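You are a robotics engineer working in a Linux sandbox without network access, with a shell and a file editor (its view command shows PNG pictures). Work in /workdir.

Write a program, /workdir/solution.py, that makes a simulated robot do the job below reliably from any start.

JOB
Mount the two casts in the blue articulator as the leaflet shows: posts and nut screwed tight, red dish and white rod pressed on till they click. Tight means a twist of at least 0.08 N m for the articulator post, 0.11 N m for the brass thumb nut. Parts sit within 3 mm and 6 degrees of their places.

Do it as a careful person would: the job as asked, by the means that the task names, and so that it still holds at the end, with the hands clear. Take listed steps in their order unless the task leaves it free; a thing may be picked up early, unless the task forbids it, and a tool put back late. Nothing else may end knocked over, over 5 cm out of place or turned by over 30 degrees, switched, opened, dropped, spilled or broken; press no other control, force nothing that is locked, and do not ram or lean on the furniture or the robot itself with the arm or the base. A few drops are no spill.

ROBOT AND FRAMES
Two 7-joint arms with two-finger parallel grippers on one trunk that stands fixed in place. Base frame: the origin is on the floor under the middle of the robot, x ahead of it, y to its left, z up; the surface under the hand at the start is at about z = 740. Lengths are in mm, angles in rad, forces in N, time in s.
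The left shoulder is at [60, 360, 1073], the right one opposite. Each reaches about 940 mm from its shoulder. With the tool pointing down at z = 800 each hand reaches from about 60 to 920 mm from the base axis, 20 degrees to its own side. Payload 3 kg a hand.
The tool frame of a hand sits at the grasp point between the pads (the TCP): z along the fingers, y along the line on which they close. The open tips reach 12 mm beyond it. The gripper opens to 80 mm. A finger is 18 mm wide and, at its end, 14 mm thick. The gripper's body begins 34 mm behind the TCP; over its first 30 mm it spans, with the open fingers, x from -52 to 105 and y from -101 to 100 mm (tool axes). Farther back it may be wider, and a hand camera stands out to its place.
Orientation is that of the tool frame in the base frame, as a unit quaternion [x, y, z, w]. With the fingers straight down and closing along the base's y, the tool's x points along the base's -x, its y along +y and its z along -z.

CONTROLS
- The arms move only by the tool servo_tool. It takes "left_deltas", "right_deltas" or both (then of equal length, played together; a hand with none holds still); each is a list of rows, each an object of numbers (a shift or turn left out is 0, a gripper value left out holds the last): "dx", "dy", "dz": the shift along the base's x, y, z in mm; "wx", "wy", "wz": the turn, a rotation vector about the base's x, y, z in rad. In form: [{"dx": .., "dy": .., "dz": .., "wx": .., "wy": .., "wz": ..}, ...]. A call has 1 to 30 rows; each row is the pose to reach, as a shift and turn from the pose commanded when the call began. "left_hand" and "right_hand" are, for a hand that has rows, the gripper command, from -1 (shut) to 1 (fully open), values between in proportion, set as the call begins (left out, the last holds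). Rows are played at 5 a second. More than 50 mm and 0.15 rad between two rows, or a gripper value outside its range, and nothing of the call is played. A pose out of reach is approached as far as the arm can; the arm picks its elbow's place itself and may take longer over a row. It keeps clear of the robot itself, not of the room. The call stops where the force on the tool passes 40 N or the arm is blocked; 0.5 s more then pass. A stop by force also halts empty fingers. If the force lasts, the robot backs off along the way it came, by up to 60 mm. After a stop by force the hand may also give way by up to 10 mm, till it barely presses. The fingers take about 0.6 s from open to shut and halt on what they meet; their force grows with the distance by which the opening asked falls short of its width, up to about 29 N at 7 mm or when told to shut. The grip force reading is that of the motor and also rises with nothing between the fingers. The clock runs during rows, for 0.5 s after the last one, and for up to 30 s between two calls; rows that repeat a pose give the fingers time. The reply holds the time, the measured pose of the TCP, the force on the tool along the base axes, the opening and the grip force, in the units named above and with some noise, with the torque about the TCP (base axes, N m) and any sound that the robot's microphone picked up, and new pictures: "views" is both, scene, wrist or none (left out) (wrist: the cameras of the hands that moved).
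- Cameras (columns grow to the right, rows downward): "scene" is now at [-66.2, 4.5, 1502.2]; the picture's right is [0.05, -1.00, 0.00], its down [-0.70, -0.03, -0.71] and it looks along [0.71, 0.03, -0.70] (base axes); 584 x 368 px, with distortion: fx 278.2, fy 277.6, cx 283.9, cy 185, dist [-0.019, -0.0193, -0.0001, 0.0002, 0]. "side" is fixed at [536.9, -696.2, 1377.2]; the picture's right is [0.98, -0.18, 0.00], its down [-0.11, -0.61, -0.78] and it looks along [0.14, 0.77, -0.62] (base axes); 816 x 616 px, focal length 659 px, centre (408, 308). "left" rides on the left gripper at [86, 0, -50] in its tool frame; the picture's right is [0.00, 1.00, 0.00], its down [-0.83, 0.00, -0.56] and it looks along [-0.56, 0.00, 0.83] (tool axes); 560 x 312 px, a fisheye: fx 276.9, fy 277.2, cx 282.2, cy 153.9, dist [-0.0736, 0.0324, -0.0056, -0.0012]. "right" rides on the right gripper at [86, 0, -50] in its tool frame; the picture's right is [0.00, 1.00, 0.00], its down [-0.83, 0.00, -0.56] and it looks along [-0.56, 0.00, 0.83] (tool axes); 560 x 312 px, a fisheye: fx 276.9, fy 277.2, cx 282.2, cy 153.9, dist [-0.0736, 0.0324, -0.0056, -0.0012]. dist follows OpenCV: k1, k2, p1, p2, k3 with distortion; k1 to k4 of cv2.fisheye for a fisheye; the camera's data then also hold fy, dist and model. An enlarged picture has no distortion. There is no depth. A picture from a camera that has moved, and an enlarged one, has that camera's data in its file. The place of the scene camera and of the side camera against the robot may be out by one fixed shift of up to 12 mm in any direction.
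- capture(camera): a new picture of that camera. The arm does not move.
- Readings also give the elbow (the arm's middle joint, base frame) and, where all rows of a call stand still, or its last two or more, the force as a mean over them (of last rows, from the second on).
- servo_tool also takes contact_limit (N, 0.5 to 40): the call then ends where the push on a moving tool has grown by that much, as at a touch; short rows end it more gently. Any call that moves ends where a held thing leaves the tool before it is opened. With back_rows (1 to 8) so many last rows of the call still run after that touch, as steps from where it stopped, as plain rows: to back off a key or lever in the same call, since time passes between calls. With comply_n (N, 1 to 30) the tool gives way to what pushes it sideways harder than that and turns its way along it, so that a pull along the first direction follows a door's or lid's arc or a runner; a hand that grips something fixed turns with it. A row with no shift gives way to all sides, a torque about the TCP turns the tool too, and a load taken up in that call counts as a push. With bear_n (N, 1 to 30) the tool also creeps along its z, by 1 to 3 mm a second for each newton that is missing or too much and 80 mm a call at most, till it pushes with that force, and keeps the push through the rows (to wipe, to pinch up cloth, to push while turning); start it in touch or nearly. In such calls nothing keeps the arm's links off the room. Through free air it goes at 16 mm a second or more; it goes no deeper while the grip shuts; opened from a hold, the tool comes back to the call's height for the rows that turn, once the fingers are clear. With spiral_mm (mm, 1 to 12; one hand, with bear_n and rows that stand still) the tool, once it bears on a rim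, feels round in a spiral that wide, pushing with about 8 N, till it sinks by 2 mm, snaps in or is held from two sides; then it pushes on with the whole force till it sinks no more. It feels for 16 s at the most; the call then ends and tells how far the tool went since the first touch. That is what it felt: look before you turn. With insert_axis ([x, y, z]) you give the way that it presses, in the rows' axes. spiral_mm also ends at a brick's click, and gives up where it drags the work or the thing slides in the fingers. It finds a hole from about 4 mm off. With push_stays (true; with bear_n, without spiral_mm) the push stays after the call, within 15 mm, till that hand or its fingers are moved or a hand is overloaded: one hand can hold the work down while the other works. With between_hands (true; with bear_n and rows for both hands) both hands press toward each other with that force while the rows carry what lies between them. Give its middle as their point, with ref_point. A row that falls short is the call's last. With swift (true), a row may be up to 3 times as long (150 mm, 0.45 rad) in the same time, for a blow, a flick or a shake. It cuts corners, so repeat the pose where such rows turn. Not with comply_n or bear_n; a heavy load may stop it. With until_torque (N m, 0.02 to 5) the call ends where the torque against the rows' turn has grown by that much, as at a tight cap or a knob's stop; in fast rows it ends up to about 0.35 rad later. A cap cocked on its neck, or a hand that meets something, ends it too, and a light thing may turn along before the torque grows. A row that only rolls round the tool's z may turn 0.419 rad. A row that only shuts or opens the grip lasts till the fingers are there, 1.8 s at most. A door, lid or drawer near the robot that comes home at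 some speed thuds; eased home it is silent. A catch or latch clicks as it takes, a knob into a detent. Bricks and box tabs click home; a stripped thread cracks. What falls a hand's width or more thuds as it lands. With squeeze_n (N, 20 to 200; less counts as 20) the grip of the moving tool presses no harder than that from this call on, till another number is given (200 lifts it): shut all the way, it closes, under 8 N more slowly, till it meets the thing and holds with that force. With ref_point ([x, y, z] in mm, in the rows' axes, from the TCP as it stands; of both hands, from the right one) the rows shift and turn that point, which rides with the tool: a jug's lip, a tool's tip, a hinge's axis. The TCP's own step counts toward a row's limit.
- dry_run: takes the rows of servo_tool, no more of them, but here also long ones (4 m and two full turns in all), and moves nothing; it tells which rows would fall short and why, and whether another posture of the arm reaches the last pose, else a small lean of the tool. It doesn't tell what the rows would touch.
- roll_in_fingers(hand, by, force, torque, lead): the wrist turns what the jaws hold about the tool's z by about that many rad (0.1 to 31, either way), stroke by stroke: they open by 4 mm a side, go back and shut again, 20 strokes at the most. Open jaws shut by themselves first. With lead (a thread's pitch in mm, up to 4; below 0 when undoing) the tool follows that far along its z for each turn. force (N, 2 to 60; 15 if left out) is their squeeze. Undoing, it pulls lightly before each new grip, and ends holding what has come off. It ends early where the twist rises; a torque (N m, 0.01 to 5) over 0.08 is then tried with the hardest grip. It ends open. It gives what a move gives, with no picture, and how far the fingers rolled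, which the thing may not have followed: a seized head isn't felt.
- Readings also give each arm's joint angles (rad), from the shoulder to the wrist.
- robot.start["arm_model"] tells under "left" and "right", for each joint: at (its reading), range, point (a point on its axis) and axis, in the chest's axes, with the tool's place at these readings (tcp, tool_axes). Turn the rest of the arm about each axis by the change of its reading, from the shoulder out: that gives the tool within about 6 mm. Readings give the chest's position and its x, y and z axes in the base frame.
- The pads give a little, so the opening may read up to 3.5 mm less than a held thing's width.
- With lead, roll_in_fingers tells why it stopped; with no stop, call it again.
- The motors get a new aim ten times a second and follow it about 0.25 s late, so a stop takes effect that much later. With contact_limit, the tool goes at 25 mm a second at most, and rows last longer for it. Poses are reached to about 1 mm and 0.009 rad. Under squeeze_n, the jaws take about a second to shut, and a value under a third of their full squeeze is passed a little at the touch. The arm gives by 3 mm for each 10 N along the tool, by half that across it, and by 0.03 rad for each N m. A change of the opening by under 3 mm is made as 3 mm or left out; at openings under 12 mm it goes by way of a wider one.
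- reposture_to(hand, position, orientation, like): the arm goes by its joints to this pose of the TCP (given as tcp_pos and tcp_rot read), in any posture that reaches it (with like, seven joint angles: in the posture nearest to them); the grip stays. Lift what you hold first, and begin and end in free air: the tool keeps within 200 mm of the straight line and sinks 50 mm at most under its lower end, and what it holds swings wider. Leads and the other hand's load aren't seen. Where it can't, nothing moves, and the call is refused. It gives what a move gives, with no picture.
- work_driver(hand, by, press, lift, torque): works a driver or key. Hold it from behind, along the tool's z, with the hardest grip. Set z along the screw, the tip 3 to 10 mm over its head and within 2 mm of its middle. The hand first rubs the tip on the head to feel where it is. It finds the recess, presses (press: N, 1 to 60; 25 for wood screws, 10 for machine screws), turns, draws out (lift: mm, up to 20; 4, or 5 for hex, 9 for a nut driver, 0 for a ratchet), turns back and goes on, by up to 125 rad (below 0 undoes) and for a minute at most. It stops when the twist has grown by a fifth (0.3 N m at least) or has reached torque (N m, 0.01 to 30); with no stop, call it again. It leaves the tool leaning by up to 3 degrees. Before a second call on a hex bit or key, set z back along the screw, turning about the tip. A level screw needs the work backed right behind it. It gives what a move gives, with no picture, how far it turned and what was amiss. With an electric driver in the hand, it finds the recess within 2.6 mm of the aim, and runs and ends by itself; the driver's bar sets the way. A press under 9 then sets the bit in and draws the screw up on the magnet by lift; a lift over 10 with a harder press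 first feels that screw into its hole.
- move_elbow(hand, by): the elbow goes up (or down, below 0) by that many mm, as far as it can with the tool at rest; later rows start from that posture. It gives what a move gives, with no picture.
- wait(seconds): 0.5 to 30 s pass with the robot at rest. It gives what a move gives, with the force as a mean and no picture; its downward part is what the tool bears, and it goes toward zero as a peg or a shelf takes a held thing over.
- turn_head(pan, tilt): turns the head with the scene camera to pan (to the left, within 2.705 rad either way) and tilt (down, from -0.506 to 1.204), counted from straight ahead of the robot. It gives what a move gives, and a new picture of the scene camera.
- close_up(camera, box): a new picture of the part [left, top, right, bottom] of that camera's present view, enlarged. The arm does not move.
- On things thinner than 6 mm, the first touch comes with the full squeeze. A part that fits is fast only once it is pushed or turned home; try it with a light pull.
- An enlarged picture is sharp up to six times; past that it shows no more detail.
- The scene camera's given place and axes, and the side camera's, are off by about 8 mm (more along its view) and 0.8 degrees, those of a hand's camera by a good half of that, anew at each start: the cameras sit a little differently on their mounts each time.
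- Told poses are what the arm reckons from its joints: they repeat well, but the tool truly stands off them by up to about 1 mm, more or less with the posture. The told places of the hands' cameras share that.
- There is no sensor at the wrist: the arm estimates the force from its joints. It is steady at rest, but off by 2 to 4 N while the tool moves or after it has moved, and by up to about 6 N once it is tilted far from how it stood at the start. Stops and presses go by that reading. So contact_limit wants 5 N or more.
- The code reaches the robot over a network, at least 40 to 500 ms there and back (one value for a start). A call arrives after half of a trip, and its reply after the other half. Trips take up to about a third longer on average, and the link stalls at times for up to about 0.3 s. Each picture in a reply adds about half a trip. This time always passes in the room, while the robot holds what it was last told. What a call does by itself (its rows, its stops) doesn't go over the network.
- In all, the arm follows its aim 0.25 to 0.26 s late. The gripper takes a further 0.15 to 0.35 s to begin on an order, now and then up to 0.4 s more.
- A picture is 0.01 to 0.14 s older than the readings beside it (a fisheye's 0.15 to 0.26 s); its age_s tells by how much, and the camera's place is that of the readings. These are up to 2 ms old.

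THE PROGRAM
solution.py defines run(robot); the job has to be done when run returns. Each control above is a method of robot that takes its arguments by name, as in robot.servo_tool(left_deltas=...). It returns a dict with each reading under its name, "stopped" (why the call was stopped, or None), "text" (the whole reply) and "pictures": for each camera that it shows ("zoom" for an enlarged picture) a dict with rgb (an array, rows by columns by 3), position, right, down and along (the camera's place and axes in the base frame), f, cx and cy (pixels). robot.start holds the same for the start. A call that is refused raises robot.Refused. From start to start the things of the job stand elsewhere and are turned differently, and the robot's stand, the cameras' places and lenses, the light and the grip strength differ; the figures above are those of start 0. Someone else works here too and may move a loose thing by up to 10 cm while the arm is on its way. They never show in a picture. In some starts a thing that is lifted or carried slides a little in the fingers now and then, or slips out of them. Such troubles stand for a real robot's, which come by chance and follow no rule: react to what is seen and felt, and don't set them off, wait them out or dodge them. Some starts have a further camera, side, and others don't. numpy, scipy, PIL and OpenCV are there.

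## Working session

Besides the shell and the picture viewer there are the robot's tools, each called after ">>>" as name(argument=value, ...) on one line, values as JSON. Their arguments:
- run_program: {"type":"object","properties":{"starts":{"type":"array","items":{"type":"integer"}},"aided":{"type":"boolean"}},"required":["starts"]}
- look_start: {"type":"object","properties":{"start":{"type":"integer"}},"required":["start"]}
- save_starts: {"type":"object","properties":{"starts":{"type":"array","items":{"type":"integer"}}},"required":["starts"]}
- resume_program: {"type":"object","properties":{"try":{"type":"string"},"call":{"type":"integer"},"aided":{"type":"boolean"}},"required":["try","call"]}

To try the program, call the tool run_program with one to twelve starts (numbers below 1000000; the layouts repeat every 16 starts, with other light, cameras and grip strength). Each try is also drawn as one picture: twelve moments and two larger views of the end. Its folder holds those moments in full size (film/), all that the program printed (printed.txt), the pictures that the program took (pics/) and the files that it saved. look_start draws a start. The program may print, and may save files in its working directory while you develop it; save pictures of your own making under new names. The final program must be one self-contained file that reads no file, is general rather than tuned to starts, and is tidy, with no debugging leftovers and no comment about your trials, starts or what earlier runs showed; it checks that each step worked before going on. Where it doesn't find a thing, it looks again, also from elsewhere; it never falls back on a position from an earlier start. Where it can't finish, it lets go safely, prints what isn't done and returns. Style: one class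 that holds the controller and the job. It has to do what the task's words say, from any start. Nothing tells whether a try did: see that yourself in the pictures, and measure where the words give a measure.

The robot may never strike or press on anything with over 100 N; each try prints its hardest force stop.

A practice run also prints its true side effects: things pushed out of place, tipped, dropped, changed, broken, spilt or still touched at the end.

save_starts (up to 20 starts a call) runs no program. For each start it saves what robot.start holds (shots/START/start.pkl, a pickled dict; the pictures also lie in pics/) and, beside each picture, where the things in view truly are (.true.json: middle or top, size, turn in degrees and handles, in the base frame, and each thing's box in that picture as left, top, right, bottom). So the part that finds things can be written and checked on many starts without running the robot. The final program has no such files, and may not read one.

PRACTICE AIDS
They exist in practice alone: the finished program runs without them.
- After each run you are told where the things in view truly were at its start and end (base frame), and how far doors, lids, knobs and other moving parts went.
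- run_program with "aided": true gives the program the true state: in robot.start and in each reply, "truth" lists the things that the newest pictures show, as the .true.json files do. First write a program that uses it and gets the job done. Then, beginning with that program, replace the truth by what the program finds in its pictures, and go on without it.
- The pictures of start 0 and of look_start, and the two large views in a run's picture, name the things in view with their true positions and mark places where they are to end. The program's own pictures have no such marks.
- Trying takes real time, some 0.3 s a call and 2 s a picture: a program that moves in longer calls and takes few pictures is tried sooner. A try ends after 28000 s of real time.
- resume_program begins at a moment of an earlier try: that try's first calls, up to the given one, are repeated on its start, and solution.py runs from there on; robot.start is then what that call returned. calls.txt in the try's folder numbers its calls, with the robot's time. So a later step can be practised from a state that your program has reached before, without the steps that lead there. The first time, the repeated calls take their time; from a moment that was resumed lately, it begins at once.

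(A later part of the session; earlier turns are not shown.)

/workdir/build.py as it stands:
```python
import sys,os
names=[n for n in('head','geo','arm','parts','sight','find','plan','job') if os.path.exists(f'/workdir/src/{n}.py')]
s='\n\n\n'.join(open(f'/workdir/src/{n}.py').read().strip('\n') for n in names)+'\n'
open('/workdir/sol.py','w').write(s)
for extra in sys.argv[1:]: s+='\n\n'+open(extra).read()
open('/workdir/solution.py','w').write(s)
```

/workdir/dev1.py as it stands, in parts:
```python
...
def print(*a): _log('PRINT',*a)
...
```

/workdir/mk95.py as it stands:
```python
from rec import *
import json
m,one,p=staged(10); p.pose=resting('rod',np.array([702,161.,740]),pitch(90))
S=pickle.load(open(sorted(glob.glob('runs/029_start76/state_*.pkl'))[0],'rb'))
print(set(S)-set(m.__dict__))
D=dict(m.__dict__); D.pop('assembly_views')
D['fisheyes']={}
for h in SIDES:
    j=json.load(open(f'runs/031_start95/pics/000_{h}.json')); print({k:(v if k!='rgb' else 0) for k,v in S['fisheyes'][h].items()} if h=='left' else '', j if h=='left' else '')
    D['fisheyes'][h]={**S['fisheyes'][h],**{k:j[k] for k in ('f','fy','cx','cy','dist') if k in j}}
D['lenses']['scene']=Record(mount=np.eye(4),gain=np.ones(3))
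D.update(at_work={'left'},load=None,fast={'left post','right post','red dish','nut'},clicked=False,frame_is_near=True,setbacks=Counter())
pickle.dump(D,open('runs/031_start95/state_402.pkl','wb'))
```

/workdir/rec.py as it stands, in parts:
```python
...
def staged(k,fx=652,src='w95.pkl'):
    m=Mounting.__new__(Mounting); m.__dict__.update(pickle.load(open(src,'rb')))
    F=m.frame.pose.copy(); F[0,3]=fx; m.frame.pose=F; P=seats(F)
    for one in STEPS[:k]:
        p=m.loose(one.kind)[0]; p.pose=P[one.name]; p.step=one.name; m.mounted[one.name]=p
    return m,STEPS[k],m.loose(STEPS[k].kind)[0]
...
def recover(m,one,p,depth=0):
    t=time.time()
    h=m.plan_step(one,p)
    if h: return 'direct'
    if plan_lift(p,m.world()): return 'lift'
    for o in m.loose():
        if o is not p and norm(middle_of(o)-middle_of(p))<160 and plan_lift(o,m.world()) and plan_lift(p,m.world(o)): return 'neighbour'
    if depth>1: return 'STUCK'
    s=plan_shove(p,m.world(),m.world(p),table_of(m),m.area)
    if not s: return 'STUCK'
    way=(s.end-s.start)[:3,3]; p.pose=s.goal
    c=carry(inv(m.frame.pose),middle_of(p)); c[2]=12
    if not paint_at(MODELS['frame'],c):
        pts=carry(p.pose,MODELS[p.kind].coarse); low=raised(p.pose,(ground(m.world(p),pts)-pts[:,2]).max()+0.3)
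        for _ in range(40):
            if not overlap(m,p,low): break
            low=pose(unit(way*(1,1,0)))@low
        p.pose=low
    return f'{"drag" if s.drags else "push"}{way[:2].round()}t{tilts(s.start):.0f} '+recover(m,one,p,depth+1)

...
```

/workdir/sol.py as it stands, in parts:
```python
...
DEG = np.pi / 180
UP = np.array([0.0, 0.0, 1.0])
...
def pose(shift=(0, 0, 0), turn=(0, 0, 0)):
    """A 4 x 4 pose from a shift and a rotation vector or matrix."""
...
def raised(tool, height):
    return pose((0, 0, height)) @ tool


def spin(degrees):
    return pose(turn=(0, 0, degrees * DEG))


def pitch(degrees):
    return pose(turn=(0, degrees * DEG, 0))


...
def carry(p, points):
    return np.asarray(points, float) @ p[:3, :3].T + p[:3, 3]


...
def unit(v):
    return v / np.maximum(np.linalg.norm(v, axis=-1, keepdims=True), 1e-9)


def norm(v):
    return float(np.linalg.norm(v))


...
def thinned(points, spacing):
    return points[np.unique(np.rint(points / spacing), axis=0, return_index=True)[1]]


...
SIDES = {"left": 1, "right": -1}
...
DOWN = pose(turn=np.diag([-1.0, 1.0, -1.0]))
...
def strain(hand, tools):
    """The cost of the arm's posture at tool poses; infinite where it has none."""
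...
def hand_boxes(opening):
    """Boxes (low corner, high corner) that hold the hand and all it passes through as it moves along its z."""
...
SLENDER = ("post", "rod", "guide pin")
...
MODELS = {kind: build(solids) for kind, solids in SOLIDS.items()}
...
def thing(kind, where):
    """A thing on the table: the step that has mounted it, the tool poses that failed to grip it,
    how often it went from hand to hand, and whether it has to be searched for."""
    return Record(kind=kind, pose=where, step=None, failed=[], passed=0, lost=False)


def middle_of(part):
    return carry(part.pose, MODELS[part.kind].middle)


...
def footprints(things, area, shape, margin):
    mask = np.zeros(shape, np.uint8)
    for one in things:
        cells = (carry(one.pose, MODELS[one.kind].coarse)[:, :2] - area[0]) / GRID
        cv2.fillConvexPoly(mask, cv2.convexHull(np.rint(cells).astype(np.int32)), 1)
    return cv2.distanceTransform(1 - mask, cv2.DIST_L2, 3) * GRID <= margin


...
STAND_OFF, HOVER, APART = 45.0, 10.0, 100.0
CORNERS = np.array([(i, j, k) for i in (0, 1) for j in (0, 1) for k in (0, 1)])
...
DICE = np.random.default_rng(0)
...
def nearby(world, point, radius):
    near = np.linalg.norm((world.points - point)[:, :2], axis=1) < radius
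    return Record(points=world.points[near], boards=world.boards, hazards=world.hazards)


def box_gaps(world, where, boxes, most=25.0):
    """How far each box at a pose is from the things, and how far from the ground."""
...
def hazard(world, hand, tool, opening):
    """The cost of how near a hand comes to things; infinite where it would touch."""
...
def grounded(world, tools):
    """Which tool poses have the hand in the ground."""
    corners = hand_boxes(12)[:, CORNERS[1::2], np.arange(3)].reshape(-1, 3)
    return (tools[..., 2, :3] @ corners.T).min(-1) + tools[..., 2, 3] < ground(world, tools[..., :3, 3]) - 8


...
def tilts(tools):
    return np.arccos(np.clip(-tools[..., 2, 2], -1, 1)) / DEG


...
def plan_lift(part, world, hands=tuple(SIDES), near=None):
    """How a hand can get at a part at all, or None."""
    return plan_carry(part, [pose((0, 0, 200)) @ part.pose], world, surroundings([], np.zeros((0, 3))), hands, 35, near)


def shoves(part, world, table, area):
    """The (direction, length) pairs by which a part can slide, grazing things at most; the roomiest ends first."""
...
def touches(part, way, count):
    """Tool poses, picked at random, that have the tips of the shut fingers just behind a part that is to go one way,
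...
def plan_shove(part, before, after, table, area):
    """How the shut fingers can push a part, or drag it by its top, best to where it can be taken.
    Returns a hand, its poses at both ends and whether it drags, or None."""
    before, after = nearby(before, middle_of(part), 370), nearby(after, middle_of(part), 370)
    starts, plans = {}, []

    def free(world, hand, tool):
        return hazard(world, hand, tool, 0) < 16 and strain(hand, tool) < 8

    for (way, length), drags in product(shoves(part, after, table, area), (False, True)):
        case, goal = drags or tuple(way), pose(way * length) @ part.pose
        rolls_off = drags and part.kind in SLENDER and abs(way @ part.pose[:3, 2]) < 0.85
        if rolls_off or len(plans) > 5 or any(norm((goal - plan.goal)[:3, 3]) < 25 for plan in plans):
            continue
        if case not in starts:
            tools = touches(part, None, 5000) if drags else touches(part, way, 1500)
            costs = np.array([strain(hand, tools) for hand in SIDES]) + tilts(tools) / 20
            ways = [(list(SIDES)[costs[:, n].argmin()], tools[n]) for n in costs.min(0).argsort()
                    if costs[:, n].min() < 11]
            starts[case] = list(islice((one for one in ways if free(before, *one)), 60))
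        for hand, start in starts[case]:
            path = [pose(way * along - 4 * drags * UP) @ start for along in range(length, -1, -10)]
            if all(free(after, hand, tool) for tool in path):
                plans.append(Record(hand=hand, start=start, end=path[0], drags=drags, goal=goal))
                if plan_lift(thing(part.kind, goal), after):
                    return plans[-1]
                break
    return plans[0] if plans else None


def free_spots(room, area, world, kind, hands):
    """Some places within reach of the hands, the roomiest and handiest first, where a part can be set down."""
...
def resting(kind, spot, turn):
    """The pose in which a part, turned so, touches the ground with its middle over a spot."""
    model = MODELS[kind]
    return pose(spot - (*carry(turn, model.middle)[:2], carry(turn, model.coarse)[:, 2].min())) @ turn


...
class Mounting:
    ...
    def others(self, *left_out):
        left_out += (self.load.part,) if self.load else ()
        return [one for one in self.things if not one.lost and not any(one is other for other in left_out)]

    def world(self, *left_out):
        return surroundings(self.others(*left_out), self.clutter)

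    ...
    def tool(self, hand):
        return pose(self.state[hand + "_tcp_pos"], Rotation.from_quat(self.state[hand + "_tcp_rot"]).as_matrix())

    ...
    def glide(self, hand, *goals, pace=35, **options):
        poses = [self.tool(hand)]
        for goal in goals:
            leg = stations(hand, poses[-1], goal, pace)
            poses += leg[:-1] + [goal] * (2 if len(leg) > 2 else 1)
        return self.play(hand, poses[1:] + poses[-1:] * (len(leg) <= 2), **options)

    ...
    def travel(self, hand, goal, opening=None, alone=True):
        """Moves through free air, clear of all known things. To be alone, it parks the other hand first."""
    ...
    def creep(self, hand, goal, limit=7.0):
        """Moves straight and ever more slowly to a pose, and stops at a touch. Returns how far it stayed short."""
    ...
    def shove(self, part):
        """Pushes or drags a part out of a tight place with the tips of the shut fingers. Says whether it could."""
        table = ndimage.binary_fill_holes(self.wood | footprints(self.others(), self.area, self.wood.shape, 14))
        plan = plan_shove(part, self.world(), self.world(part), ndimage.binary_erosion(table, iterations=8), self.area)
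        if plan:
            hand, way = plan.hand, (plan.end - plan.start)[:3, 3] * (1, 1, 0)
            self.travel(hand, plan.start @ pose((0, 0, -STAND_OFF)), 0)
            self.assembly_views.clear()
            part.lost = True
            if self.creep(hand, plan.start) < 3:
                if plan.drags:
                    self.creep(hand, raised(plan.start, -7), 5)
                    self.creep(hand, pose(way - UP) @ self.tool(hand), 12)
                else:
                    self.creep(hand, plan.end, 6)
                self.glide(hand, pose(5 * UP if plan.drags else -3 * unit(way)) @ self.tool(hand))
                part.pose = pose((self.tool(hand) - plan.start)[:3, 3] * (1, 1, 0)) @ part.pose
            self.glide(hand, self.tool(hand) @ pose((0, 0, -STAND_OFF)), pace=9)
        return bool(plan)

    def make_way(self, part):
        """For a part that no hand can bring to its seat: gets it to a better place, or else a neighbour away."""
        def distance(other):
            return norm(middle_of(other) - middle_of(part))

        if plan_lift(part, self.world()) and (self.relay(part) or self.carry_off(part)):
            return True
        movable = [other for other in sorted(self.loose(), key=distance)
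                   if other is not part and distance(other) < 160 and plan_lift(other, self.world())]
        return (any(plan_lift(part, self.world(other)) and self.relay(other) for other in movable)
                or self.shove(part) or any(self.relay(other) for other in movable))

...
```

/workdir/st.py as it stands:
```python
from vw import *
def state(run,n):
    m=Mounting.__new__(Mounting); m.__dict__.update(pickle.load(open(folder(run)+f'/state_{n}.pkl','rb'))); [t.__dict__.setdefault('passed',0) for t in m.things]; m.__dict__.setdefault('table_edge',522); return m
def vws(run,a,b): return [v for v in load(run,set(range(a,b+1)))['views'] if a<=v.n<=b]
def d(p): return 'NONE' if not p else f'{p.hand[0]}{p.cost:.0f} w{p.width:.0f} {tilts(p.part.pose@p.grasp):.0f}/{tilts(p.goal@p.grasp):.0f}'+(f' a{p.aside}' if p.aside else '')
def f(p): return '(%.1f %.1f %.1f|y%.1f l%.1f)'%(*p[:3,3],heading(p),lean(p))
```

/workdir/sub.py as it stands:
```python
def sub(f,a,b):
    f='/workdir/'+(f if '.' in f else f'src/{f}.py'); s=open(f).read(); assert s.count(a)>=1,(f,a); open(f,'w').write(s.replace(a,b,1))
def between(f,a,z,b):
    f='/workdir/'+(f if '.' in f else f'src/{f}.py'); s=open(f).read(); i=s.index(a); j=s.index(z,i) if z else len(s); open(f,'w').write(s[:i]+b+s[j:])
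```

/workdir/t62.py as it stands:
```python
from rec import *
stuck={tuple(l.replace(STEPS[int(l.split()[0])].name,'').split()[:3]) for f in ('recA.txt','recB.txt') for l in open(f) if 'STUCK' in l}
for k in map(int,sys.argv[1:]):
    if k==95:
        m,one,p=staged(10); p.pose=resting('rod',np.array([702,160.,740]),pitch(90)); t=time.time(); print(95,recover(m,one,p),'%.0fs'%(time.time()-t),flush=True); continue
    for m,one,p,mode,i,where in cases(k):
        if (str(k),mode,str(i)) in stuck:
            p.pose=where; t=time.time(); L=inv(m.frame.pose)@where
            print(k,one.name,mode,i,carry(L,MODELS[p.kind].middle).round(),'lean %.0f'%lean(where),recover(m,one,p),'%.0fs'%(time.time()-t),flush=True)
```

>>> resume_program(try="031_start95", call=402)

```text
start 95: the program ran to its end; ended at 2077 s after 228 calls; force stops 0; side effects: none; picture: runs/032_start95/film.png
truly, at the start (base frame, mm): blue articulator frame middle [750.0, 80.0, 755.0], turned -90.0 degrees; black mounting plate middle [639.0, 217.0, 754.0], turned -88.0 degrees; yellow lower cast middle [637.0, 304.0, 769.0], turned -88.0 degrees; purple bite record middle [608.0, 387.0, 753.0], turned 149.0 degrees; green upper cast middle [736.0, 387.0, 769.0], turned -158.0 degrees; orange mounting plate middle [734.0, 303.0, 765.0], turned -88.0 degrees; blue articulator bow middle [700.0, -210.0, 765.0], turned -90.0 degrees; guide pin middle [728.0, -103.0, 819.0], turned -90.0 degrees; articulator post middle [700.0, -55.0, 800.0], turned -90.0 degrees; articulator post middle [762.0, -55.0, 800.0], turned -90.0 degrees; red guide dish middle [737.0, 219.0, 754.0], turned -88.0 degrees; brass thumb nut middle [656.0, -39.0, 755.0], turned -138.0 degrees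; white rest rod middle [672.0, -104.0, 755.0], turned 113.0 degrees; grey cast board middle [684.0, 310.0, 744.0], turned -88.0 degrees; address label middle [659.0, -380.0, 815.0], turned -90.0 degrees; wooden parts board middle [700.0, -155.0, 765.0], turned -90.0 degrees
truly, at the end (base frame, mm): blue articulator frame middle [652.0, 80.0, 755.0], turned -90.0 degrees; black mounting plate middle [658.0, 81.0, 764.0], turned -90.0 degrees; yellow lower cast middle [655.0, 81.0, 787.0], turned -91.0 degrees; purple bite record middle [647.0, 81.0, 810.0], turned -92.0 degrees; green upper cast middle [655.0, 81.0, 833.0], turned -92.0 degrees; orange mounting plate middle [657.0, 80.0, 867.0], turned -92.0 degrees; blue articulator bow middle [652.0, 80.0, 868.0], turned -90.0 degrees; guide pin middle [584.0, 80.0, 839.0], turned -92.0 degrees; articulator post middle [722.0, 135.0, 810.0], turned -89.0 degrees; articulator post middle [722.0, 25.0, 811.0], turned -86.0 degrees; red guide dish middle [584.0, 80.0, 764.0], turned -93.0 degrees; brass thumb nut middle [657.0, 80.0, 880.0], turned -165.0 degrees; white rest rod middle [706.0, 80.0, 895.0], turned -45.0 degrees; folded teal t-shirt middle [694.0, 582.0, 792.0], turned -90.0 degrees; address label middle [659.0, -380.0, 815.0], turned -90.0 degrees; folded teal t-shirt middle [695.0, 583.0, 771.0], turned -89.0 degrees
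  2077 PRINT The casts are mounted.
```

```bash
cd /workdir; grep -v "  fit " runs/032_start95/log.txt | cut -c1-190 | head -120
```

```text
031_start95 402
  1269 #1 place white rod
  1269 #1 inspect rod
  1281 #8 hand_over white rod rod
  1281 #8 make_way rod
  1281 #8 shove rod
  1321      creep short -0.4 (672.7 160.9 773.9|y-91 t32.4)
  1321    #11 servo {'contact_limit': 5} [672.7 161.8 768.7] F [-2. -1.  2.] w 0.0 | stopped in row 7 (left hand): the force on the tool changed by as much as was asked; the commanded pose n
  1323      creep short 1.8 (672.7 161.8 768.7|y-91 t32.4)
  1331      creep short 0.6 (553.3 162.0 767.6|y-91 t32.4)
  1334 PRINT white rod: a part had to be moved first
  1334 #15 place white rod
  1334 #15 search rod
  1352      FOUND (673.3 164.0 747.1|y-178.1 l89.2) mid [695. 165. 747.] []
  1352 #22 inspect rod
  1365 #29 hand_over white rod rod
  1365 #29 make_way rod
  1365 #29 shove rod
  1402      creep short -1.1 (694.8 170.5 772.0|y-68 t28.2)
  1404      creep short 2.7 (694.2 170.6 768.8|y-68 t29.0)
  1412      creep short -0.6 (575.5 149.5 766.2|y-68 t29.0)
  1416 PRINT white rod: a part had to be moved first
  1416 #36 place white rod
  1416 #36 search rod
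  1435      FOUND (663.7 156.8 746.9|y-168.4 l89.2) mid [685. 161. 747.] []
  1435 #43 inspect rod
  1450 #50 hand_over white rod rod
  1450 #50 make_way rod
  1450 #50 shove rod
  1489      creep short -0.3 (690.4 167.5 771.4|y-59 t27.8)
  1489    #53 servo {'contact_limit': 5} [690.9 168.7 767.2] F [-2. -1.  1.] w 0.0 | stopped in row 7 (left hand): the force on the tool changed by as much as was asked; the commanded pose n
  1491      creep short 2.7 (690.9 168.7 767.2|y-59 t27.8)
  1499      creep short -0.0 (572.6 148.5 765.7|y-59 t27.8)
  1502 PRINT white rod: a part had to be moved first
  1502 #57 place white rod
  1502 #57 search rod
  1521      FOUND (663.5 157.0 747.0|y-169.0 l89.2) mid [685. 161. 747.] []
  1521 #64 inspect rod
  1534 #71 hand_over white rod rod
  1534 #71 make_way rod
  1534 #71 shove rod
  1575      creep short -0.3 (682.1 164.7 772.1|y-57 t29.1)
  1575    #74 servo {'contact_limit': 5} [682.6 167.1 766.9] F [-1. -2.  0.] w 0.0 | stopped in row 7 (left hand): the force on the tool changed by as much as was asked; the commanded pose n
  1577      creep short 1.5 (682.6 167.1 766.9|y-57 t29.1)
  1584      creep short -0.1 (562.5 167.1 765.6|y-57 t29.2)
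  1588 PRINT white rod: a part had to be moved first
  1588 #78 place white rod
  1588 #78 search rod
  1607      FOUND (662.4 158.2 747.5|y-165.9 l89.8) mid [684. 164. 748.] []
  1607 #85 inspect rod
  1621 #92 hand_over white rod rod
  1621 #92 make_way rod
  1621 #92 shove rod
  1662      creep short 0.4 (676.9 165.0 772.8|y-56 t24.9)
  1662    #95 servo {'contact_limit': 5} [677.7 164.7 768. ] F [-1. -0.  1.] w 0.0 | stopped in row 7 (left hand): the force on the tool changed by as much as was asked; the commanded pose n
  1664      creep short 2.4 (677.7 164.7 768.0|y-56 t24.8)
  1671      creep short 0.7 (560.2 144.2 767.4|y-56 t24.9)
  1675 PRINT white rod: a part had to be moved first
  1675 #99 place white rod
  1675 #99 search rod
  1694      FOUND (658.5 157.3 747.9|y-164.3 l90.1) mid [680. 163. 748.] []
  1694 #106 inspect rod
  1709 #113 hand_over white rod rod
  1709 #113 make_way rod
  1709 #113 shove rod
  1748      creep short -0.3 (662.5 157.6 771.4|y-70 t24.7)
  1748    #116 servo {'contact_limit': 5} [662.8 158.  767.8] F [-1.  0.  0.] w 0.0 | stopped in row 7 (left hand): the force on the tool changed by as much as was asked; the commanded pose 
  1750      creep short 3.1 (662.8 158.0 767.8|y-70 t24.7)
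  1758      creep short -0.1 (544.5 137.3 766.7|y-70 t24.7)
  1760 PRINT white rod: a part had to be moved first
  1760 #120 place white rod
  1760 #120 search rod
  1780      FOUND (658.0 156.9 747.8|y-163.6 l89.9) mid [679. 163. 748.] []
  1780 #127 inspect rod
  1795 #134 hand_over white rod rod
  1795 #134 make_way rod
  1795 #134 shove rod
  1834      creep short 0.3 (652.1 153.8 770.9|y-68 t26.7)
  1834    #137 servo {'contact_limit': 5} [652.3 153.4 767.1] F [-0. -2.  1.] w 0.0 | stopped in row 6 (left hand): the force on the tool changed by as much as was asked; the commanded pose 
  1836      creep short 3.6 (652.3 153.4 767.1|y-67 t26.5)
  1844      creep short 0.3 (534.4 132.7 765.9|y-67 t26.4)
  1847 PRINT white rod: a part had to be moved first
  1847 #141 place white rod
  1847 #141 search rod
  1865      FOUND (651.2 167.1 747.1|y-178.1 l89.7) mid [673. 168. 747.] []
  1865 #148 inspect rod
  1880 #155 hand_over white rod rod
  1880 #155 make_way rod
  1880 #155 relay rod
  1918 #160 take rod left cost8.7 (673.4 167.8 756.1|y-88 t22.0) -> (702.7 268.1 762.6|y-90 t8.0) open60 aside0
  1926      creep short 0.5 (673.8 168.3 756.4|y-87 t21.9)
  1929      width 43.6
  1931 #165 set_down 
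  1934      held [0.2 0.3 0.5] [ 0.2 -0.   0. ]
  1935    #169 servo {'contact_limit': 5.5} [702.7 267.7 763.3] F [-0. -0.  0.] w 43.6 | stopped in row 13 (left hand): the force on the tool changed by as much as was asked; the commanded p
  1938      creep short 2.3 (702.7 267.7 763.3|y-90 t7.8)
  1942 PRINT white rod: a part had to be moved first
  1942 #171 place white rod
  1949      CHECK bow (0.2 0.9 -0.2|y-1.6 l0.4) nominal (0.2 0.9 -0.2|y-1.6 l0.4)
  1961 #181 take rod left cost9.9 (710.3 273.3 764.4|y-0 t21.3) -> (706.4 90.0 901.3|y-91 t68.0) open30 aside0
  1967      creep short 0.5 (710.6 272.7 764.8|y-0 t21.5)
  1969      width 12.8
  1984      creep short 0.3 (706.4 89.2 921.2|y-92 t68.2)
  1984      held [-0.1  0.8  0.7] [-0.4  0.6  0.4]
  1984 #189 insert white rod left 
  1987    #192 servo {'contact_limit': 6} [705.7  90.5 902.8] F [-4. -3.  1.] w 12.8 | stopped in row 11 (left hand): the force on the tool changed by as much as was asked; the commanded pos
  1990      creep short 3.8 (705.7 90.5 902.8|y-91 t69.1)
  1990      insert True [-0.   0.4  1.8]
  1990    #193 servo {'contact_limit': 29} [705.7  90.1 901.1] F [-7. -4. 26.] w 12.8 | heard: snap
  2004      CHECK white rod (-0.2 -0.7 -0.2|y-0.0 l1.0) nominal (-0.3 -1.1 -0.2|y-1.4 l1.0)
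  2004 #199 place guide pin
  2019      CHECK bow (0.2 1.1 0.1|y-1.5 l0.7) nominal (0.2 1.1 0.1|y-1.5 l0.7)
  2029 #209 take guide pin right cost1.1 (728.0 -102.7 879.0|y137 t0.2) -> (584.4 83.9 898.8|y134 t0.0) open32 aside0
  2035      creep short -0.7 (727.2 -102.9 878.3|y137 t0.1)
  2038      width 15.6
  2049      creep short 0.0 (585.3 84.0 1025.9|y134 t0.6)
  2049      held [ 0.1 -0.3  0.3] [-0.3  0.1  0. ]
  2049 #217 insert guide pin right 
  2055      creep short -0.1 (584.8 82.6 985.3|y134 t0.5)
  2061      creep short 0.8 (585.2 82.5 899.2|y134 t0.5)
```

```bash
cd /workdir; cat > e22.py <<'E'
from sub import *
between('plan','def touches(','def free_spots(','''def touches(part, way, count):
    """Tool poses, picked at random, from which the tips of the shut fingers soon meet a part squarely as they go
    one way."""
    points = thinned(carry(part.pose, MODELS[part.kind].coarse), 3)
    offsets = points - points.mean(0)
    central = points[np.linalg.norm(np.cross(UP if way[2] else np.cross(UP, np.cross(UP, way)), offsets), axis=1) < 16]
    tools = np.array([spin(azimuth) @ pitch(-tilt) @ DOWN @ spin(roll)
                      for azimuth, tilt, roll in DICE.uniform((-120, 0, 0), (120, 70, 360), (count, 3))])
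E''')
E
echo
```

```text
(no output)
```

```bash
cd /workdir && cat > e22.py <<'E'
from sub import *
between('plan','def touches(','def free_spots(','''def touches(part, way, count):
    """Tool poses, picked at random, from which the tips of the shut fingers soon meet a part as they go one way."""
    points = carry(part.pose, MODELS[part.kind].coarse)
    aside = np.linalg.norm(np.cross(points - points.mean(0), way)[:, 2 if way[2] == 0 else 0:], axis=1)
    ahead = np.where(aside < max(12, aside.min() + 5), points @ way, np.inf)
    tools = np.array([spin(azimuth) @ pitch(-tilt) @ DOWN @ spin(roll)
                      for azimuth, tilt, roll in DICE.uniform((-120, 0, 0), (120, 70, 360), (count, 3))])
    tips = np.einsum("nij,nj->ni", tools[:, :3, :3], DICE.uniform((-7, -13, 10), (7, 13, 10), (count, 3)))
    corners = hand_boxes(0)[[0, 3]][:, CORNERS, np.arange(3)].reshape(-1, 3) @ tools[:, :3, :3].transpose(0, 2, 1)
    lead = np.where(corners[..., 2] < tips[:, 2:] + 16, corners @ way, -np.inf).max(1)
    spots = DICE.choice(points[ahead < ahead.min() + 3], count) - tips
    tools[:, :3, 3] = spots + np.outer(ahead.min() - 3 - lead - spots @ way, way)
    return tools


def plan_shove(part, before, after, table, area):
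    """How the shut fingers can push a part, or else drag it by its top, best to where it can be taken.
    Returns a hand, its poses at both ends and whether it drags, or None."""
    before, after = nearby(before, middle_of(part), 370), nearby(after, middle_of(part), 370)
    starts, plans = {}, []

    def free(world, hand, tool):
        return hazard(world, hand, tool, 0) < 16 and strain(hand, tool) < 8

    for drags, (way, length) in product((False, True), shoves(part, after, table, area)):
        onto, goal = -UP if drags else way, pose(way * length) @ part.pose
        rolls_off = drags and part.kind in SLENDER and abs(way @ part.pose[:3, 2]) < 0.85
        if rolls_off or len(plans) > 7 or any(norm((goal - plan.goal)[:3, 3]) < 25 for plan in plans):
            continue
        if tuple(onto) not in starts:
            tools = touches(part, onto, 2500)
            costs = np.array([strain(hand, tools) for hand in SIDES]) + tilts(tools) / 20
            ways = [(list(SIDES)[costs[:, n].argmin()], tools[n]) for n in costs.min(0).argsort()
                    if costs[:, n].min() < 11]
            starts[tuple(onto)] = list(islice((one for one in ways if free(before, *one)), 60))
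        for hand, start in starts[tuple(onto)]:
            path = [pose(way * along - 4 * drags * UP) @ start for along in range(length + 10, -1, -10)]
            if all(free(after, hand, tool) for tool in path):
                plans.append(Record(hand=hand, start=start, end=path[0], drags=drags, goal=goal))
                if plan_lift(thing(part.kind, goal), after):
                    return plans[-1]
                break
    return plans[0] if plans else None


''')
sub('job','''                    self.creep(hand, raised(plan.start, -7), 5)
                    self.creep(hand, pose(way - UP) @ self.tool(hand), 12)
''','''                    self.creep(hand, raised(plan.start, -9), 5)
                    self.glide(hand, raised(self.tool(hand), -3))
                    self.creep(hand, pose(way) @ self.tool(hand), 12)
''')
E
python e22.py; python build.py dev.py; cat build.py; sed -i 's/np.array(\[702,160.,740\])/np.array([702,161.,740])/' t62.py
(OMP_NUM_THREADS=1 python t62.py 95 95 10 > r1.txt 2>&1 &) ; (OMP_NUM_THREADS=1 python t62.py 1 0 3 5 9 > r2.txt 2>&1 &); sleep 540; cat r1.txt r2.txt
```

```text
import sys,os
names=[n for n in('head','geo','arm','parts','sight','find','plan','job') if os.path.exists(f'/workdir/src/{n}.py')]
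s='\n\n\n'.join(open(f'/workdir/src/{n}.py').read().strip('\n') for n in names)+'\n'
open('/workdir/sol.py','w').write(s)
for extra in sys.argv[1:]: s+='\n\n'+open(extra).read()
open('/workdir/solution.py','w').write(s)
95 drag[110.   0.]t33 lift 64s
95 drag[110.   0.]t31 lift 69s
10 white rod touch 0 [-51.  57.   8.] lean 90 push[-49.  -9.]t27 direct 90s
10 white rod touch 1 [-40.  61.   8.] lean 90 drag[-61.  35.]t7 direct 166s
1 right post touch 1 [101.   3.  11.] lean 90 drag[ 25. -43.]t3 lift 108s
1 right post touch 4 [-61. -48.  11.] lean 90 push[ 19. -23.]t0 push[ 28. -10.]t0 STUCK 80s
0 left post touch 1 [101.  12.  11.] lean 90 drag[24. 66.]t0 direct 90s
3 red dish touch 3 [105. -67.   7.] lean 0 push[ -5. -30.]t25 direct 143s
```

```bash
cd /workdir && pkill -f t62.py; cat > t66.py <<'E'
from rec import *
m,one,p=staged(10); p.pose=resting('rod',np.array([702,161.,740]),pitch(90))
A=nearby(m.world(p),middle_of(p),370); B=nearby(m.world(),middle_of(p),370)
for way in (np.array([-1.,0,0]),np.array([1.,0,0])):
    t=time.time(); T=touches(p,way,6000); c=np.array([strain(h,T) for h in SIDES]); ok=np.flatnonzero(c.min(0)<8)
    S=[T[n] for n in ok if hazard(B,'left',T[n],0)<16]; print(way,len(ok),len(S),'%.0fs'%(time.time()-t)); R=[]
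    for s in S:
        L=next((L for L in range(0,140,10) if not hazard(A,'left',pose(way*L)@s,0)<16),140); g,o=box_gaps(A,pose(way*L)@s,hand_boxes(0),12)
        R.append((L,round(tilts(s)),s[:3,2].round(2),s[:3,0].round(2),s[:3,3].round(),np.flatnonzero(g<1.5),o.min().round(1)))
    R.sort(key=lambda r:-r[0]); [print('  ',*r) for r in R[:6]]
E
python t66.py
```

```text
[-1.  0.  0.] 4482 4 19s
   20 44 [-0.34 -0.6  -0.72] [ 0.03 -0.78  0.63] [745. 169. 763.] [ 3 10] 4.0
   20 24 [-0.15 -0.38 -0.91] [ 0.15 -0.92  0.36] [745. 171. 761.] [ 3 10 11] 3.8
   10 29 [-0.23 -0.42 -0.88] [-0.04 -0.9   0.44] [745. 169. 760.] [10 11] 3.1
   10 31 [-0.24 -0.45 -0.86] [ 0.4   0.76 -0.51] [747. 165. 761.] [ 0  3  9 10] -3.9
[1. 0. 0.] 5390 16 25s
   50 50 [ 0.38 -0.66 -0.65] [ 0.02 -0.69  0.72] [659. 168. 768.] [10] -0.2
   40 30 [ 0.46 -0.18 -0.87] [ 0.    0.98 -0.2 ] [658. 167. 764.] [6] 1.2
   20 14 [ 0.2  -0.14 -0.97] [-0.47  0.85 -0.22] [657. 164. 766.] [3 9] 5.8
   20 20 [ 0.21 -0.28 -0.94] [-0.12  0.94 -0.31] [659. 164. 761.] [0 3] 4.4
   20 25 [-0.09 -0.41 -0.91] [-0.14  0.91 -0.4 ] [662. 166. 763.] [0 3 9] 5.9
   20 12 [ 0.1  -0.19 -0.98] [-0.39  0.9  -0.21] [659. 168. 763.] [9] 1.2
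```

```bash
cd /workdir && cat > e23.py <<'E'
from sub import *
between('plan','def touches(','def plan_shove(','''def touches(part, way, onto):
    """Tool poses for sliding a part one way, from which the shut fingers soon meet it as they go onto it:
    square to that way or at half a right angle, and with spots of their tips that are picked at random."""
    points = carry(part.pose, MODELS[part.kind].coarse)
    aside = np.linalg.norm(np.cross(points - points.mean(0), onto)[:, 0 if onto[2] else 2:], axis=1)
    ahead = np.where(aside < max(12, aside.min() + 5), points @ onto, np.inf)
    facing, bearing = points[ahead < ahead.min() + 3], np.arctan2(way[1], way[0]) / DEG
    tools = np.array([spin(bearing + azimuth) @ pitch(-tilt) @ DOWN @ spin(roll) for tilt in (0, 15, 30, 43, 56, 68)
                      for azimuth in range(0, 360, 45) for roll in range(0, 360, 90)] * 6)
    turns = tools[:, :3, :3]
    tips = np.einsum("nij,nj->ni", turns, DICE.uniform((-7, -13, 4), (7, 13, 9.5), (len(tools), 3)))
    corners = hand_boxes(0)[[0, 3]][:, CORNERS, np.arange(3)].reshape(-1, 3) @ turns.transpose(0, 2, 1)
    lead = np.where(corners[..., 2] < tips[:, 2:] + 16, corners @ onto, -np.inf).max(1)
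    spots = facing[(turns[:, :, 2] @ facing.T).argmin(1)] - tips
    tools[:, :3, 3] = spots + np.outer(ahead.min() - 3 - lead - spots @ onto, onto)
    return tools


''')
sub('plan','''        onto, goal = -UP if drags else way, pose(way * length) @ part.pose
''','''        case, goal = (drags, *way), pose(way * length) @ part.pose
''')
sub('plan','if tuple(onto) not in starts','if case not in starts')
sub('plan','touches(part, onto, 2500)','touches(part, way, -UP if drags else way)')
sub('plan','starts[tuple(onto)] =','starts[case] =')
sub('plan','in starts[tuple(onto)]','in starts[case]')
E
python e23.py; python build.py dev.py; sed -i 's/touches(p,way,6000)/touches(p,way,way)/' t66.py; python t66.py
```

```text
[-1.  0.  0.] 689 1 2s
   10 30 [-0.35 -0.35 -0.87] [ 0.61  0.61 -0.5 ] [747. 160. 759.] [0 3 9] 3.9
[1. 0. 0.] 875 6 4s
   30 43 [-0.   -0.68 -0.73] [-0.   -0.73  0.68] [662. 169. 757.] [ 0  3 10] 1.9
   30 43 [-0.   -0.68 -0.73] [-0.   -0.73  0.68] [662. 168. 762.] [10] 7.0
   30 43 [-0.   -0.68 -0.73] [-0.   -0.73  0.68] [662. 169. 757.] [10] 2.4
   10 15 [-0.   -0.26 -0.97] [ 0.    0.97 -0.26] [662. 164. 760.] [ 0 13] 6.1
   10 15 [-0.   -0.26 -0.97] [ 0.    0.97 -0.26] [662. 165. 761.] [ 0 13] 7.0
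   10 15 [-0.   -0.26 -0.97] [ 0.    0.97 -0.26] [662. 167. 757.] [13] 2.9
```

```bash
cd /workdir && cat > e24.py <<'E'
from sub import *
sub('plan','''    aside = np.linalg.norm(np.cross(points - points.mean(0), onto)[:, 0 if onto[2] else 2:], axis=1)
    ahead = np.where(aside < max(12, aside.min() + 5), points @ onto, np.inf)
''','''    ahead = np.where(np.abs((points - points.mean(0)) @ np.cross(UP, way)) < 14, points @ onto, np.inf)
''')
sub('plan','''    spots = facing[(turns[:, :, 2] @ facing.T).argmin(1)] - tips
''','''    spots = facing[DICE.normal(turns[:, :, 2] @ facing.T).argmin(1)] - tips
''')
E
python e24.py; python build.py dev.py; (OMP_NUM_THREADS=1 timeout 200 python t62.py 95 95 > r1.txt 2>&1 &) ; OMP_NUM_THREADS=1 timeout 200 python t62.py 10 > r2.txt 2>&1; cat r1.txt r2.txt
```

```text
95 drag[110.   0.]t30 lift 29s
95 drag[110.   0.]t30 lift 28s
10 white rod touch 0 [-51.  57.   8.] lean 90 push[15. 26.]t30 lift 75s
10 white rod touch 1 [-40.  61.   8.] lean 90 drag[-61.  35.]t15 direct 95s
```

>>> resume_program(try="031_start95", call=402)

```text
start 95: the program ran to its end; ended at 2173 s after 246 calls; force stops 0; side effects: none; picture: runs/033_start95/film.png
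truly, at the start (base frame, mm): blue articulator frame middle [750.0, 80.0, 755.0], turned -90.0 degrees; black mounting plate middle [639.0, 217.0, 754.0], turned -88.0 degrees; yellow lower cast middle [637.0, 304.0, 769.0], turned -88.0 degrees; purple bite record middle [608.0, 387.0, 753.0], turned 149.0 degrees; green upper cast middle [736.0, 387.0, 769.0], turned -158.0 degrees; orange mounting plate middle [734.0, 303.0, 765.0], turned -88.0 degrees; blue articulator bow middle [700.0, -210.0, 765.0], turned -90.0 degrees; guide pin middle [728.0, -103.0, 819.0], turned -90.0 degrees; articulator post middle [700.0, -55.0, 800.0], turned -90.0 degrees; articulator post middle [762.0, -55.0, 800.0], turned -90.0 degrees; red guide dish middle [737.0, 219.0, 754.0], turned -88.0 degrees; brass thumb nut middle [656.0, -39.0, 755.0], turned -138.0 degrees; white rest rod middle [672.0, -104.0, 755.0], turned 113.0 degrees; grey cast board middle [684.0, 310.0, 744.0], turned -88.0 degrees; address label middle [659.0, -380.0, 815.0], turned -90.0 degrees; wooden parts board middle [700.0, -155.0, 765.0], turned -90.0 degrees
truly, at the end (base frame, mm): blue articulator frame middle [652.0, 80.0, 755.0], turned -90.0 degrees; black mounting plate middle [658.0, 80.0, 764.0], turned -90.0 degrees; yellow lower cast middle [655.0, 81.0, 787.0], turned -91.0 degrees; purple bite record middle [647.0, 81.0, 810.0], turned -92.0 degrees; green upper cast middle [655.0, 81.0, 833.0], turned -92.0 degrees; orange mounting plate middle [657.0, 81.0, 867.0], turned -94.0 degrees; blue articulator bow middle [652.0, 81.0, 868.0], turned -92.0 degrees; guide pin middle [728.0, -103.0, 819.0], turned -90.0 degrees; articulator post middle [722.0, 135.0, 810.0], turned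 -89.0 degrees; articulator post middle [722.0, 25.0, 811.0], turned -86.0 degrees; red guide dish middle [584.0, 80.0, 765.0], turned -93.0 degrees; brass thumb nut middle [657.0, 81.0, 880.0], turned -167.0 degrees; white rest rod middle [773.0, 162.0, 747.0], turned 87.0 degrees; folded teal t-shirt middle [694.0, 582.0, 792.0], turned -90.0 degrees; address label middle [659.0, -380.0, 815.0], turned -90.0 degrees; folded teal t-shirt middle [695.0, 583.0, 771.0], turned -89.0 degrees
  2172 PRINT Not done: white rod, guide pin.
```

```bash
cd /workdir && grep -E "shove|creep|FOUND|PRINT|take |real" runs/033_start95/log.txt | cut -c1-130 | head -70
```

```text
  1281 #8 shove rod
  1321      creep short 0.5 (691.8 172.4 772.4|y-90 t30.3)
  1324      creep short 0.2 (691.4 172.7 763.0|y-90 t29.8)
  1326      creep short 99.4 (701.9 173.3 760.9|y-90 t29.8)
  1330 PRINT white rod: a part had to be moved first
  1348      FOUND (683.0 160.4 747.0|y-179.9 l89.3) mid [705. 160. 747.] []
  1363 #29 shove rod
  1399      creep short 0.4 (709.4 170.7 772.1|y-90 t30.0)
  1401      creep short 0.7 (708.8 169.2 763.8|y-90 t29.5)
  1404      creep short 107.3 (711.4 170.5 762.2|y-90 t29.5)
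  1407 PRINT white rod: a part had to be moved first
  1425      FOUND (684.8 160.3 747.2|y-179.8 l89.5) mid [707. 160. 747.] []
  1440 #50 shove rod
  1476      creep short -0.5 (687.2 170.5 771.8|y-90 t29.9)
  1478      creep short 0.4 (686.9 172.3 763.3|y-90 t29.9)
  1481      creep short 101.0 (695.6 172.8 760.8|y-90 t29.9)
  1484 PRINT white rod: a part had to be moved first
  1500      FOUND (687.8 160.0 747.0|y-179.7 l88.8) mid [710. 160. 747.] []
  1515 #71 shove rod
  1552      creep short -0.2 (709.6 170.4 771.8|y-90 t30.3)
  1555      creep short 0.1 (709.8 170.4 763.1|y-90 t30.3)
  1557      creep short 100.4 (719.6 171.4 761.6|y-91 t30.3)
  1561 PRINT white rod: a part had to be moved first
  1574      FOUND (694.4 160.4 747.5|y-179.8 l89.3) mid [716. 160. 748.] []
  1589 #91 shove rod
  1626      creep short 0.3 (713.2 170.5 772.2|y-90 t29.9)
  1629      creep short -0.3 (712.0 170.1 762.8|y-90 t30.0)
  1631      creep short 107.5 (714.6 170.8 761.9|y-90 t30.0)
  1634 PRINT white rod: a part had to be moved first
  1650      FOUND (697.1 160.3 747.1|y-179.8 l89.2) mid [719. 160. 747.] []
  1663 #112 shove rod
  1703      creep short 0.1 (730.7 171.2 772.0|y-90 t29.9)
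  1705      creep short 0.6 (732.1 170.9 763.6|y-90 t29.9)
  1708      creep short 73.1 (748.9 171.3 761.3|y-90 t30.0)
  1712 PRINT white rod: a part had to be moved first
  1721      FOUND (705.2 162.7 746.9|y174.2 l89.5) mid [727. 160. 747.] []
  1737 #132 shove rod
  1778      creep short 0.3 (716.3 172.2 772.0|y-100 t30.2)
  1780      creep short 0.4 (715.9 172.3 763.1|y-100 t29.8)
  1783      creep short 82.3 (723.8 171.7 762.3|y-100 t29.8)
  1786 PRINT white rod: a part had to be moved first
  1796      FOUND (711.2 163.2 747.6|y171.8 l90.5) mid [733. 160. 747.] []
  1813 #153 shove rod
  1851      creep short -0.2 (708.4 174.1 771.9|y-90 t30.2)
  1854      creep short -0.2 (708.0 173.7 763.0|y-90 t29.7)
  1856      creep short 87.7 (710.6 174.2 761.1|y-90 t29.7)
  1859 PRINT white rod: a part had to be moved first
  1876      FOUND (714.5 162.5 747.1|y177.2 l89.1) mid [736. 161. 747.] []
  1894 #175 shove rod
  1930      creep short -0.4 (711.5 171.8 772.0|y-80 t29.9)
  1933      creep short -0.1 (711.6 173.2 763.0|y-80 t30.2)
  1940      creep short -0.3 (800.5 189.2 759.9|y-80 t30.2)
  1943 PRINT white rod: a part had to be moved first
  1959      FOUND (730.2 165.4 747.0|y-175.4 l89.5) mid [752. 167. 747.] []
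  1972 #196 shove rod
  2010      creep short 0.5 (761.8 175.2 771.6|y-90 t15.1)
  2012      creep short 2.4 (762.4 174.0 764.7|y-90 t15.1)
  2015      creep short 56.8 (775.7 174.9 764.0|y-90 t15.0)
  2018 PRINT white rod: a part had to be moved first
  2029      FOUND (740.2 163.4 748.0|y-177.1 l90.2) mid [762. 165. 748.] []
  2046 #217 shove rod
  2085      creep short 0.2 (759.5 172.2 771.4|y-80 t15.1)
  2087      creep short 2.3 (760.2 172.2 764.5|y-80 t14.7)
  2090      creep short 66.6 (763.9 172.0 764.3|y-80 t14.7)
  2093 PRINT white rod: a part had to be moved first
  2105      FOUND (743.7 163.0 747.9|y-176.7 l90.4) mid [766. 164. 748.] []
  2120 #238 shove rod
  2159      creep short 0.1 (764.0 177.3 771.9|y-100 t30.1)
  2162      creep short 0.0 (763.8 176.8 763.0|y-100 t30.0)
  2164      creep short 41.4 (772.2 175.6 762.0|y-100 t30.0)
```

```bash
cd /workdir; cat > e25.py <<'E'
from sub import *
between('plan','def touches(','def free_spots(','''def touches(part, way, opening):
    """Tool poses from which a finger soon meets a part as it goes one way, with spots of its tip picked at random."""
    points = carry(part.pose, MODELS[part.kind].coarse)
    ahead = np.where(np.abs((points - points.mean(0)) @ np.cross(UP, way)) < 14, points @ way, np.inf)
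    facing, bearing = points[ahead < ahead.min() + 4], np.arctan2(way[1], way[0]) / DEG
    tools = np.array([spin(bearing + azimuth) @ pitch(-tilt) @ DOWN @ spin(roll) for tilt in (0, 15, 27, 38, 48, 60)
                      for azimuth in range(0, 360, 45) for roll in range(0, 360, 90)] * 8)
    axes = tools[:, :3, :3].transpose(0, 2, 1).copy()
    axes[:, 1] *= DICE.choice((-1, 1), (len(tools), 1))
    tips = np.einsum("ni,nij->nj", DICE.uniform((-7, 2, 4), (7, 13, 9.5), (len(tools), 3)) + (0, opening / 2, 0), axes)
    corners = hand_boxes(opening)[0][CORNERS, np.arange(3)] @ axes
    lead = np.where(corners[..., 2] < tips[:, 2:] + 16, corners @ way, -np.inf).max(1)
    spots = facing[DICE.normal(axes[:, 2] @ facing.T).argmin(1)] - tips
    tools[:, :3, 3] = spots + np.outer(ahead.min() - 3 - lead - spots @ way, way)
    return tools


def plan_shove(part, before, after, table, area):
    """How a fingertip can push a part, best to where it can be taken.
    Returns a hand, its opening and its poses at both ends, or None."""
    before, after = nearby(before, middle_of(part), 370), nearby(after, middle_of(part), 370)
    starts, plans = {}, []

    def free(world, hand, tool, opening):
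        return hazard(world, hand, tool, opening) < 16 and strain(hand, tool) < 8

    for (way, length), opening in product(shoves(part, after, table, area), (0, 80)):
        case, goal = (opening, *way), pose(way * length) @ part.pose
        if len(plans) > 7 or any(norm((goal - plan.goal)[:3, 3]) < 18 for plan in plans):
            continue
        if case not in starts:
            tools = touches(part, way, opening)
            costs = np.array([strain(hand, tools) for hand in SIDES]) + tilts(tools) / 20
            costs[:, grounded(before, tools)] = np.inf
            ways = [(list(SIDES)[costs[:, n].argmin()], tools[n]) for n in costs.min(0).argsort()
                    if costs[:, n].min() < 11]
            starts[case] = list(islice((one for one in ways if free(before, *one, opening)), 60))
        for hand, start in starts[case]:
            path = [pose(way * along) @ start for along in range(length + 5, 0, -10)]
            if all(free(after, hand, tool, opening) for tool in path):
                plans.append(Record(hand=hand, opening=opening, start=start, end=path[0], goal=goal))
                if plan_lift(thing(part.kind, goal), after):
                    return plans[-1]
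                break
    return plans[0] if plans else None


''')
between('job','''        """Pushes or drags a part out''','    def make_way','''        """Pushes a part out of a tight place with a fingertip. Says whether it could."""
        table = ndimage.binary_fill_holes(self.wood | footprints(self.others(), self.area, self.wood.shape, 14))
        plan = plan_shove(part, self.world(), self.world(part), ndimage.binary_erosion(table, iterations=8), self.area)
        if plan:
            self.travel(plan.hand, plan.start @ pose((0, 0, -STAND_OFF)), plan.opening)
            self.assembly_views.clear()
            part.lost = True
            if self.creep(plan.hand, plan.start) < 3:
                self.creep(plan.hand, plan.end, 6)
                self.glide(plan.hand, pose(3 * unit(plan.start[:3, 3] - plan.end[:3, 3])) @ self.tool(plan.hand))
            self.glide(plan.hand, self.tool(plan.hand) @ pose((0, 0, -STAND_OFF)), pace=9)
        return bool(plan)

''')
sub('rec.py','{"drag" if s.drags else "push"}','push{s.opening}')
E
python e25.py; python build.py dev.py; (OMP_NUM_THREADS=1 timeout 540 python t62.py 95 95 95 1 0 3 > r1.txt 2>&1 &) ; OMP_NUM_THREADS=1 timeout 540 python t62.py 10 > r2.txt 2>&1; cat r1.txt r2.txt
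```

```text
95 push80[-125.    0.]t27 lift 17s
95 push80[-125.    0.]t27 lift 18s
95 push80[-25.   0.]t27 push0[23.  9.]t15 STUCK 108s
1 right post touch 1 [101.   3.  11.] lean 90 push0[22. 61.]t0 direct 61s
1 right post touch 4 [-61. -48.  11.] lean 90 push0[ 16. -19.]t0 push80[-12. -22.]t38 direct 50s
0 left post touch 1 [101.  12.  11.] lean 90 push0[ 22. -61.]t0 direct 53s
3 red dish touch 3 [105. -67.   7.] lean 0 push80[ -9. -23.]t0 direct 101s
10 white rod touch 0 [-51.  57.   8.] lean 90 push80[-44.  -8.]t27 direct 59s
10 white rod touch 1 [-40.  61.   8.] lean 90 push80[-45.   0.]t15 direct 35s
10 white rod touch 2 [112.   5.   8.] lean 90 STUCK 102s
10 white rod touch 4 [-47.  50.   8.] lean 90 push80[-44.  -8.]t15 lift 72s
10 white rod touch 5 [ -4. -76.   8.] lean 90 push80[-85.   0.]t15 direct 21s
10 white rod near 3 [139. -34.   8.] lean 90 STUCK 97s
10 white rod top 0 [ -4. -51.  26.] lean 90 push80[-91. -53.]t38 lift 62s
```

```bash
cd /workdir && sed -i 's/for roll in range(0, 360, 90)\] \* 8)/for roll in range(0, 360, 90)] * 14)/' src/plan.py && python build.py dev.py
```

```text
(no output)
```

>>> resume_program(try="031_start95", call=402)

```text
start 95: the program ran to its end; ended at 1910 s after 180 calls; force stops 0; side effects: none; picture: runs/034_start95/film.png
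truly, at the start (base frame, mm): blue articulator frame middle [750.0, 80.0, 755.0], turned -90.0 degrees; black mounting plate middle [639.0, 217.0, 754.0], turned -88.0 degrees; yellow lower cast middle [637.0, 304.0, 769.0], turned -88.0 degrees; purple bite record middle [608.0, 387.0, 753.0], turned 149.0 degrees; green upper cast middle [736.0, 387.0, 769.0], turned -158.0 degrees; orange mounting plate middle [734.0, 303.0, 765.0], turned -88.0 degrees; blue articulator bow middle [700.0, -210.0, 765.0], turned -90.0 degrees; guide pin middle [728.0, -103.0, 819.0], turned -90.0 degrees; articulator post middle [700.0, -55.0, 800.0], turned -90.0 degrees; articulator post middle [762.0, -55.0, 800.0], turned -90.0 degrees; red guide dish middle [737.0, 219.0, 754.0], turned -88.0 degrees; brass thumb nut middle [656.0, -39.0, 755.0], turned -138.0 degrees; white rest rod middle [672.0, -104.0, 755.0], turned 113.0 degrees; grey cast board middle [684.0, 310.0, 744.0], turned -88.0 degrees; address label middle [659.0, -380.0, 815.0], turned -90.0 degrees; wooden parts board middle [700.0, -155.0, 765.0], turned -90.0 degrees
truly, at the end (base frame, mm): blue articulator frame middle [652.0, 80.0, 755.0], turned -90.0 degrees; black mounting plate middle [658.0, 80.0, 764.0], turned -90.0 degrees; yellow lower cast middle [655.0, 81.0, 787.0], turned -91.0 degrees; purple bite record middle [647.0, 81.0, 810.0], turned -92.0 degrees; green upper cast middle [655.0, 81.0, 833.0], turned -92.0 degrees; orange mounting plate middle [658.0, 80.0, 867.0], turned -92.0 degrees; blue articulator bow middle [653.0, 80.0, 868.0], turned -90.0 degrees; guide pin middle [584.0, 81.0, 839.0], turned -93.0 degrees; articulator post middle [722.0, 135.0, 810.0], turned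 -89.0 degrees; articulator post middle [722.0, 25.0, 811.0], turned -86.0 degrees; red guide dish middle [584.0, 80.0, 764.0], turned -93.0 degrees; brass thumb nut middle [657.0, 80.0, 880.0], turned -166.0 degrees; white rest rod middle [706.0, 80.0, 895.0], turned -29.0 degrees; folded teal t-shirt middle [694.0, 582.0, 792.0], turned -90.0 degrees; address label middle [659.0, -380.0, 815.0], turned -90.0 degrees; folded teal t-shirt middle [695.0, 583.0, 771.0], turned -89.0 degrees
  1910 PRINT The casts are mounted.
```

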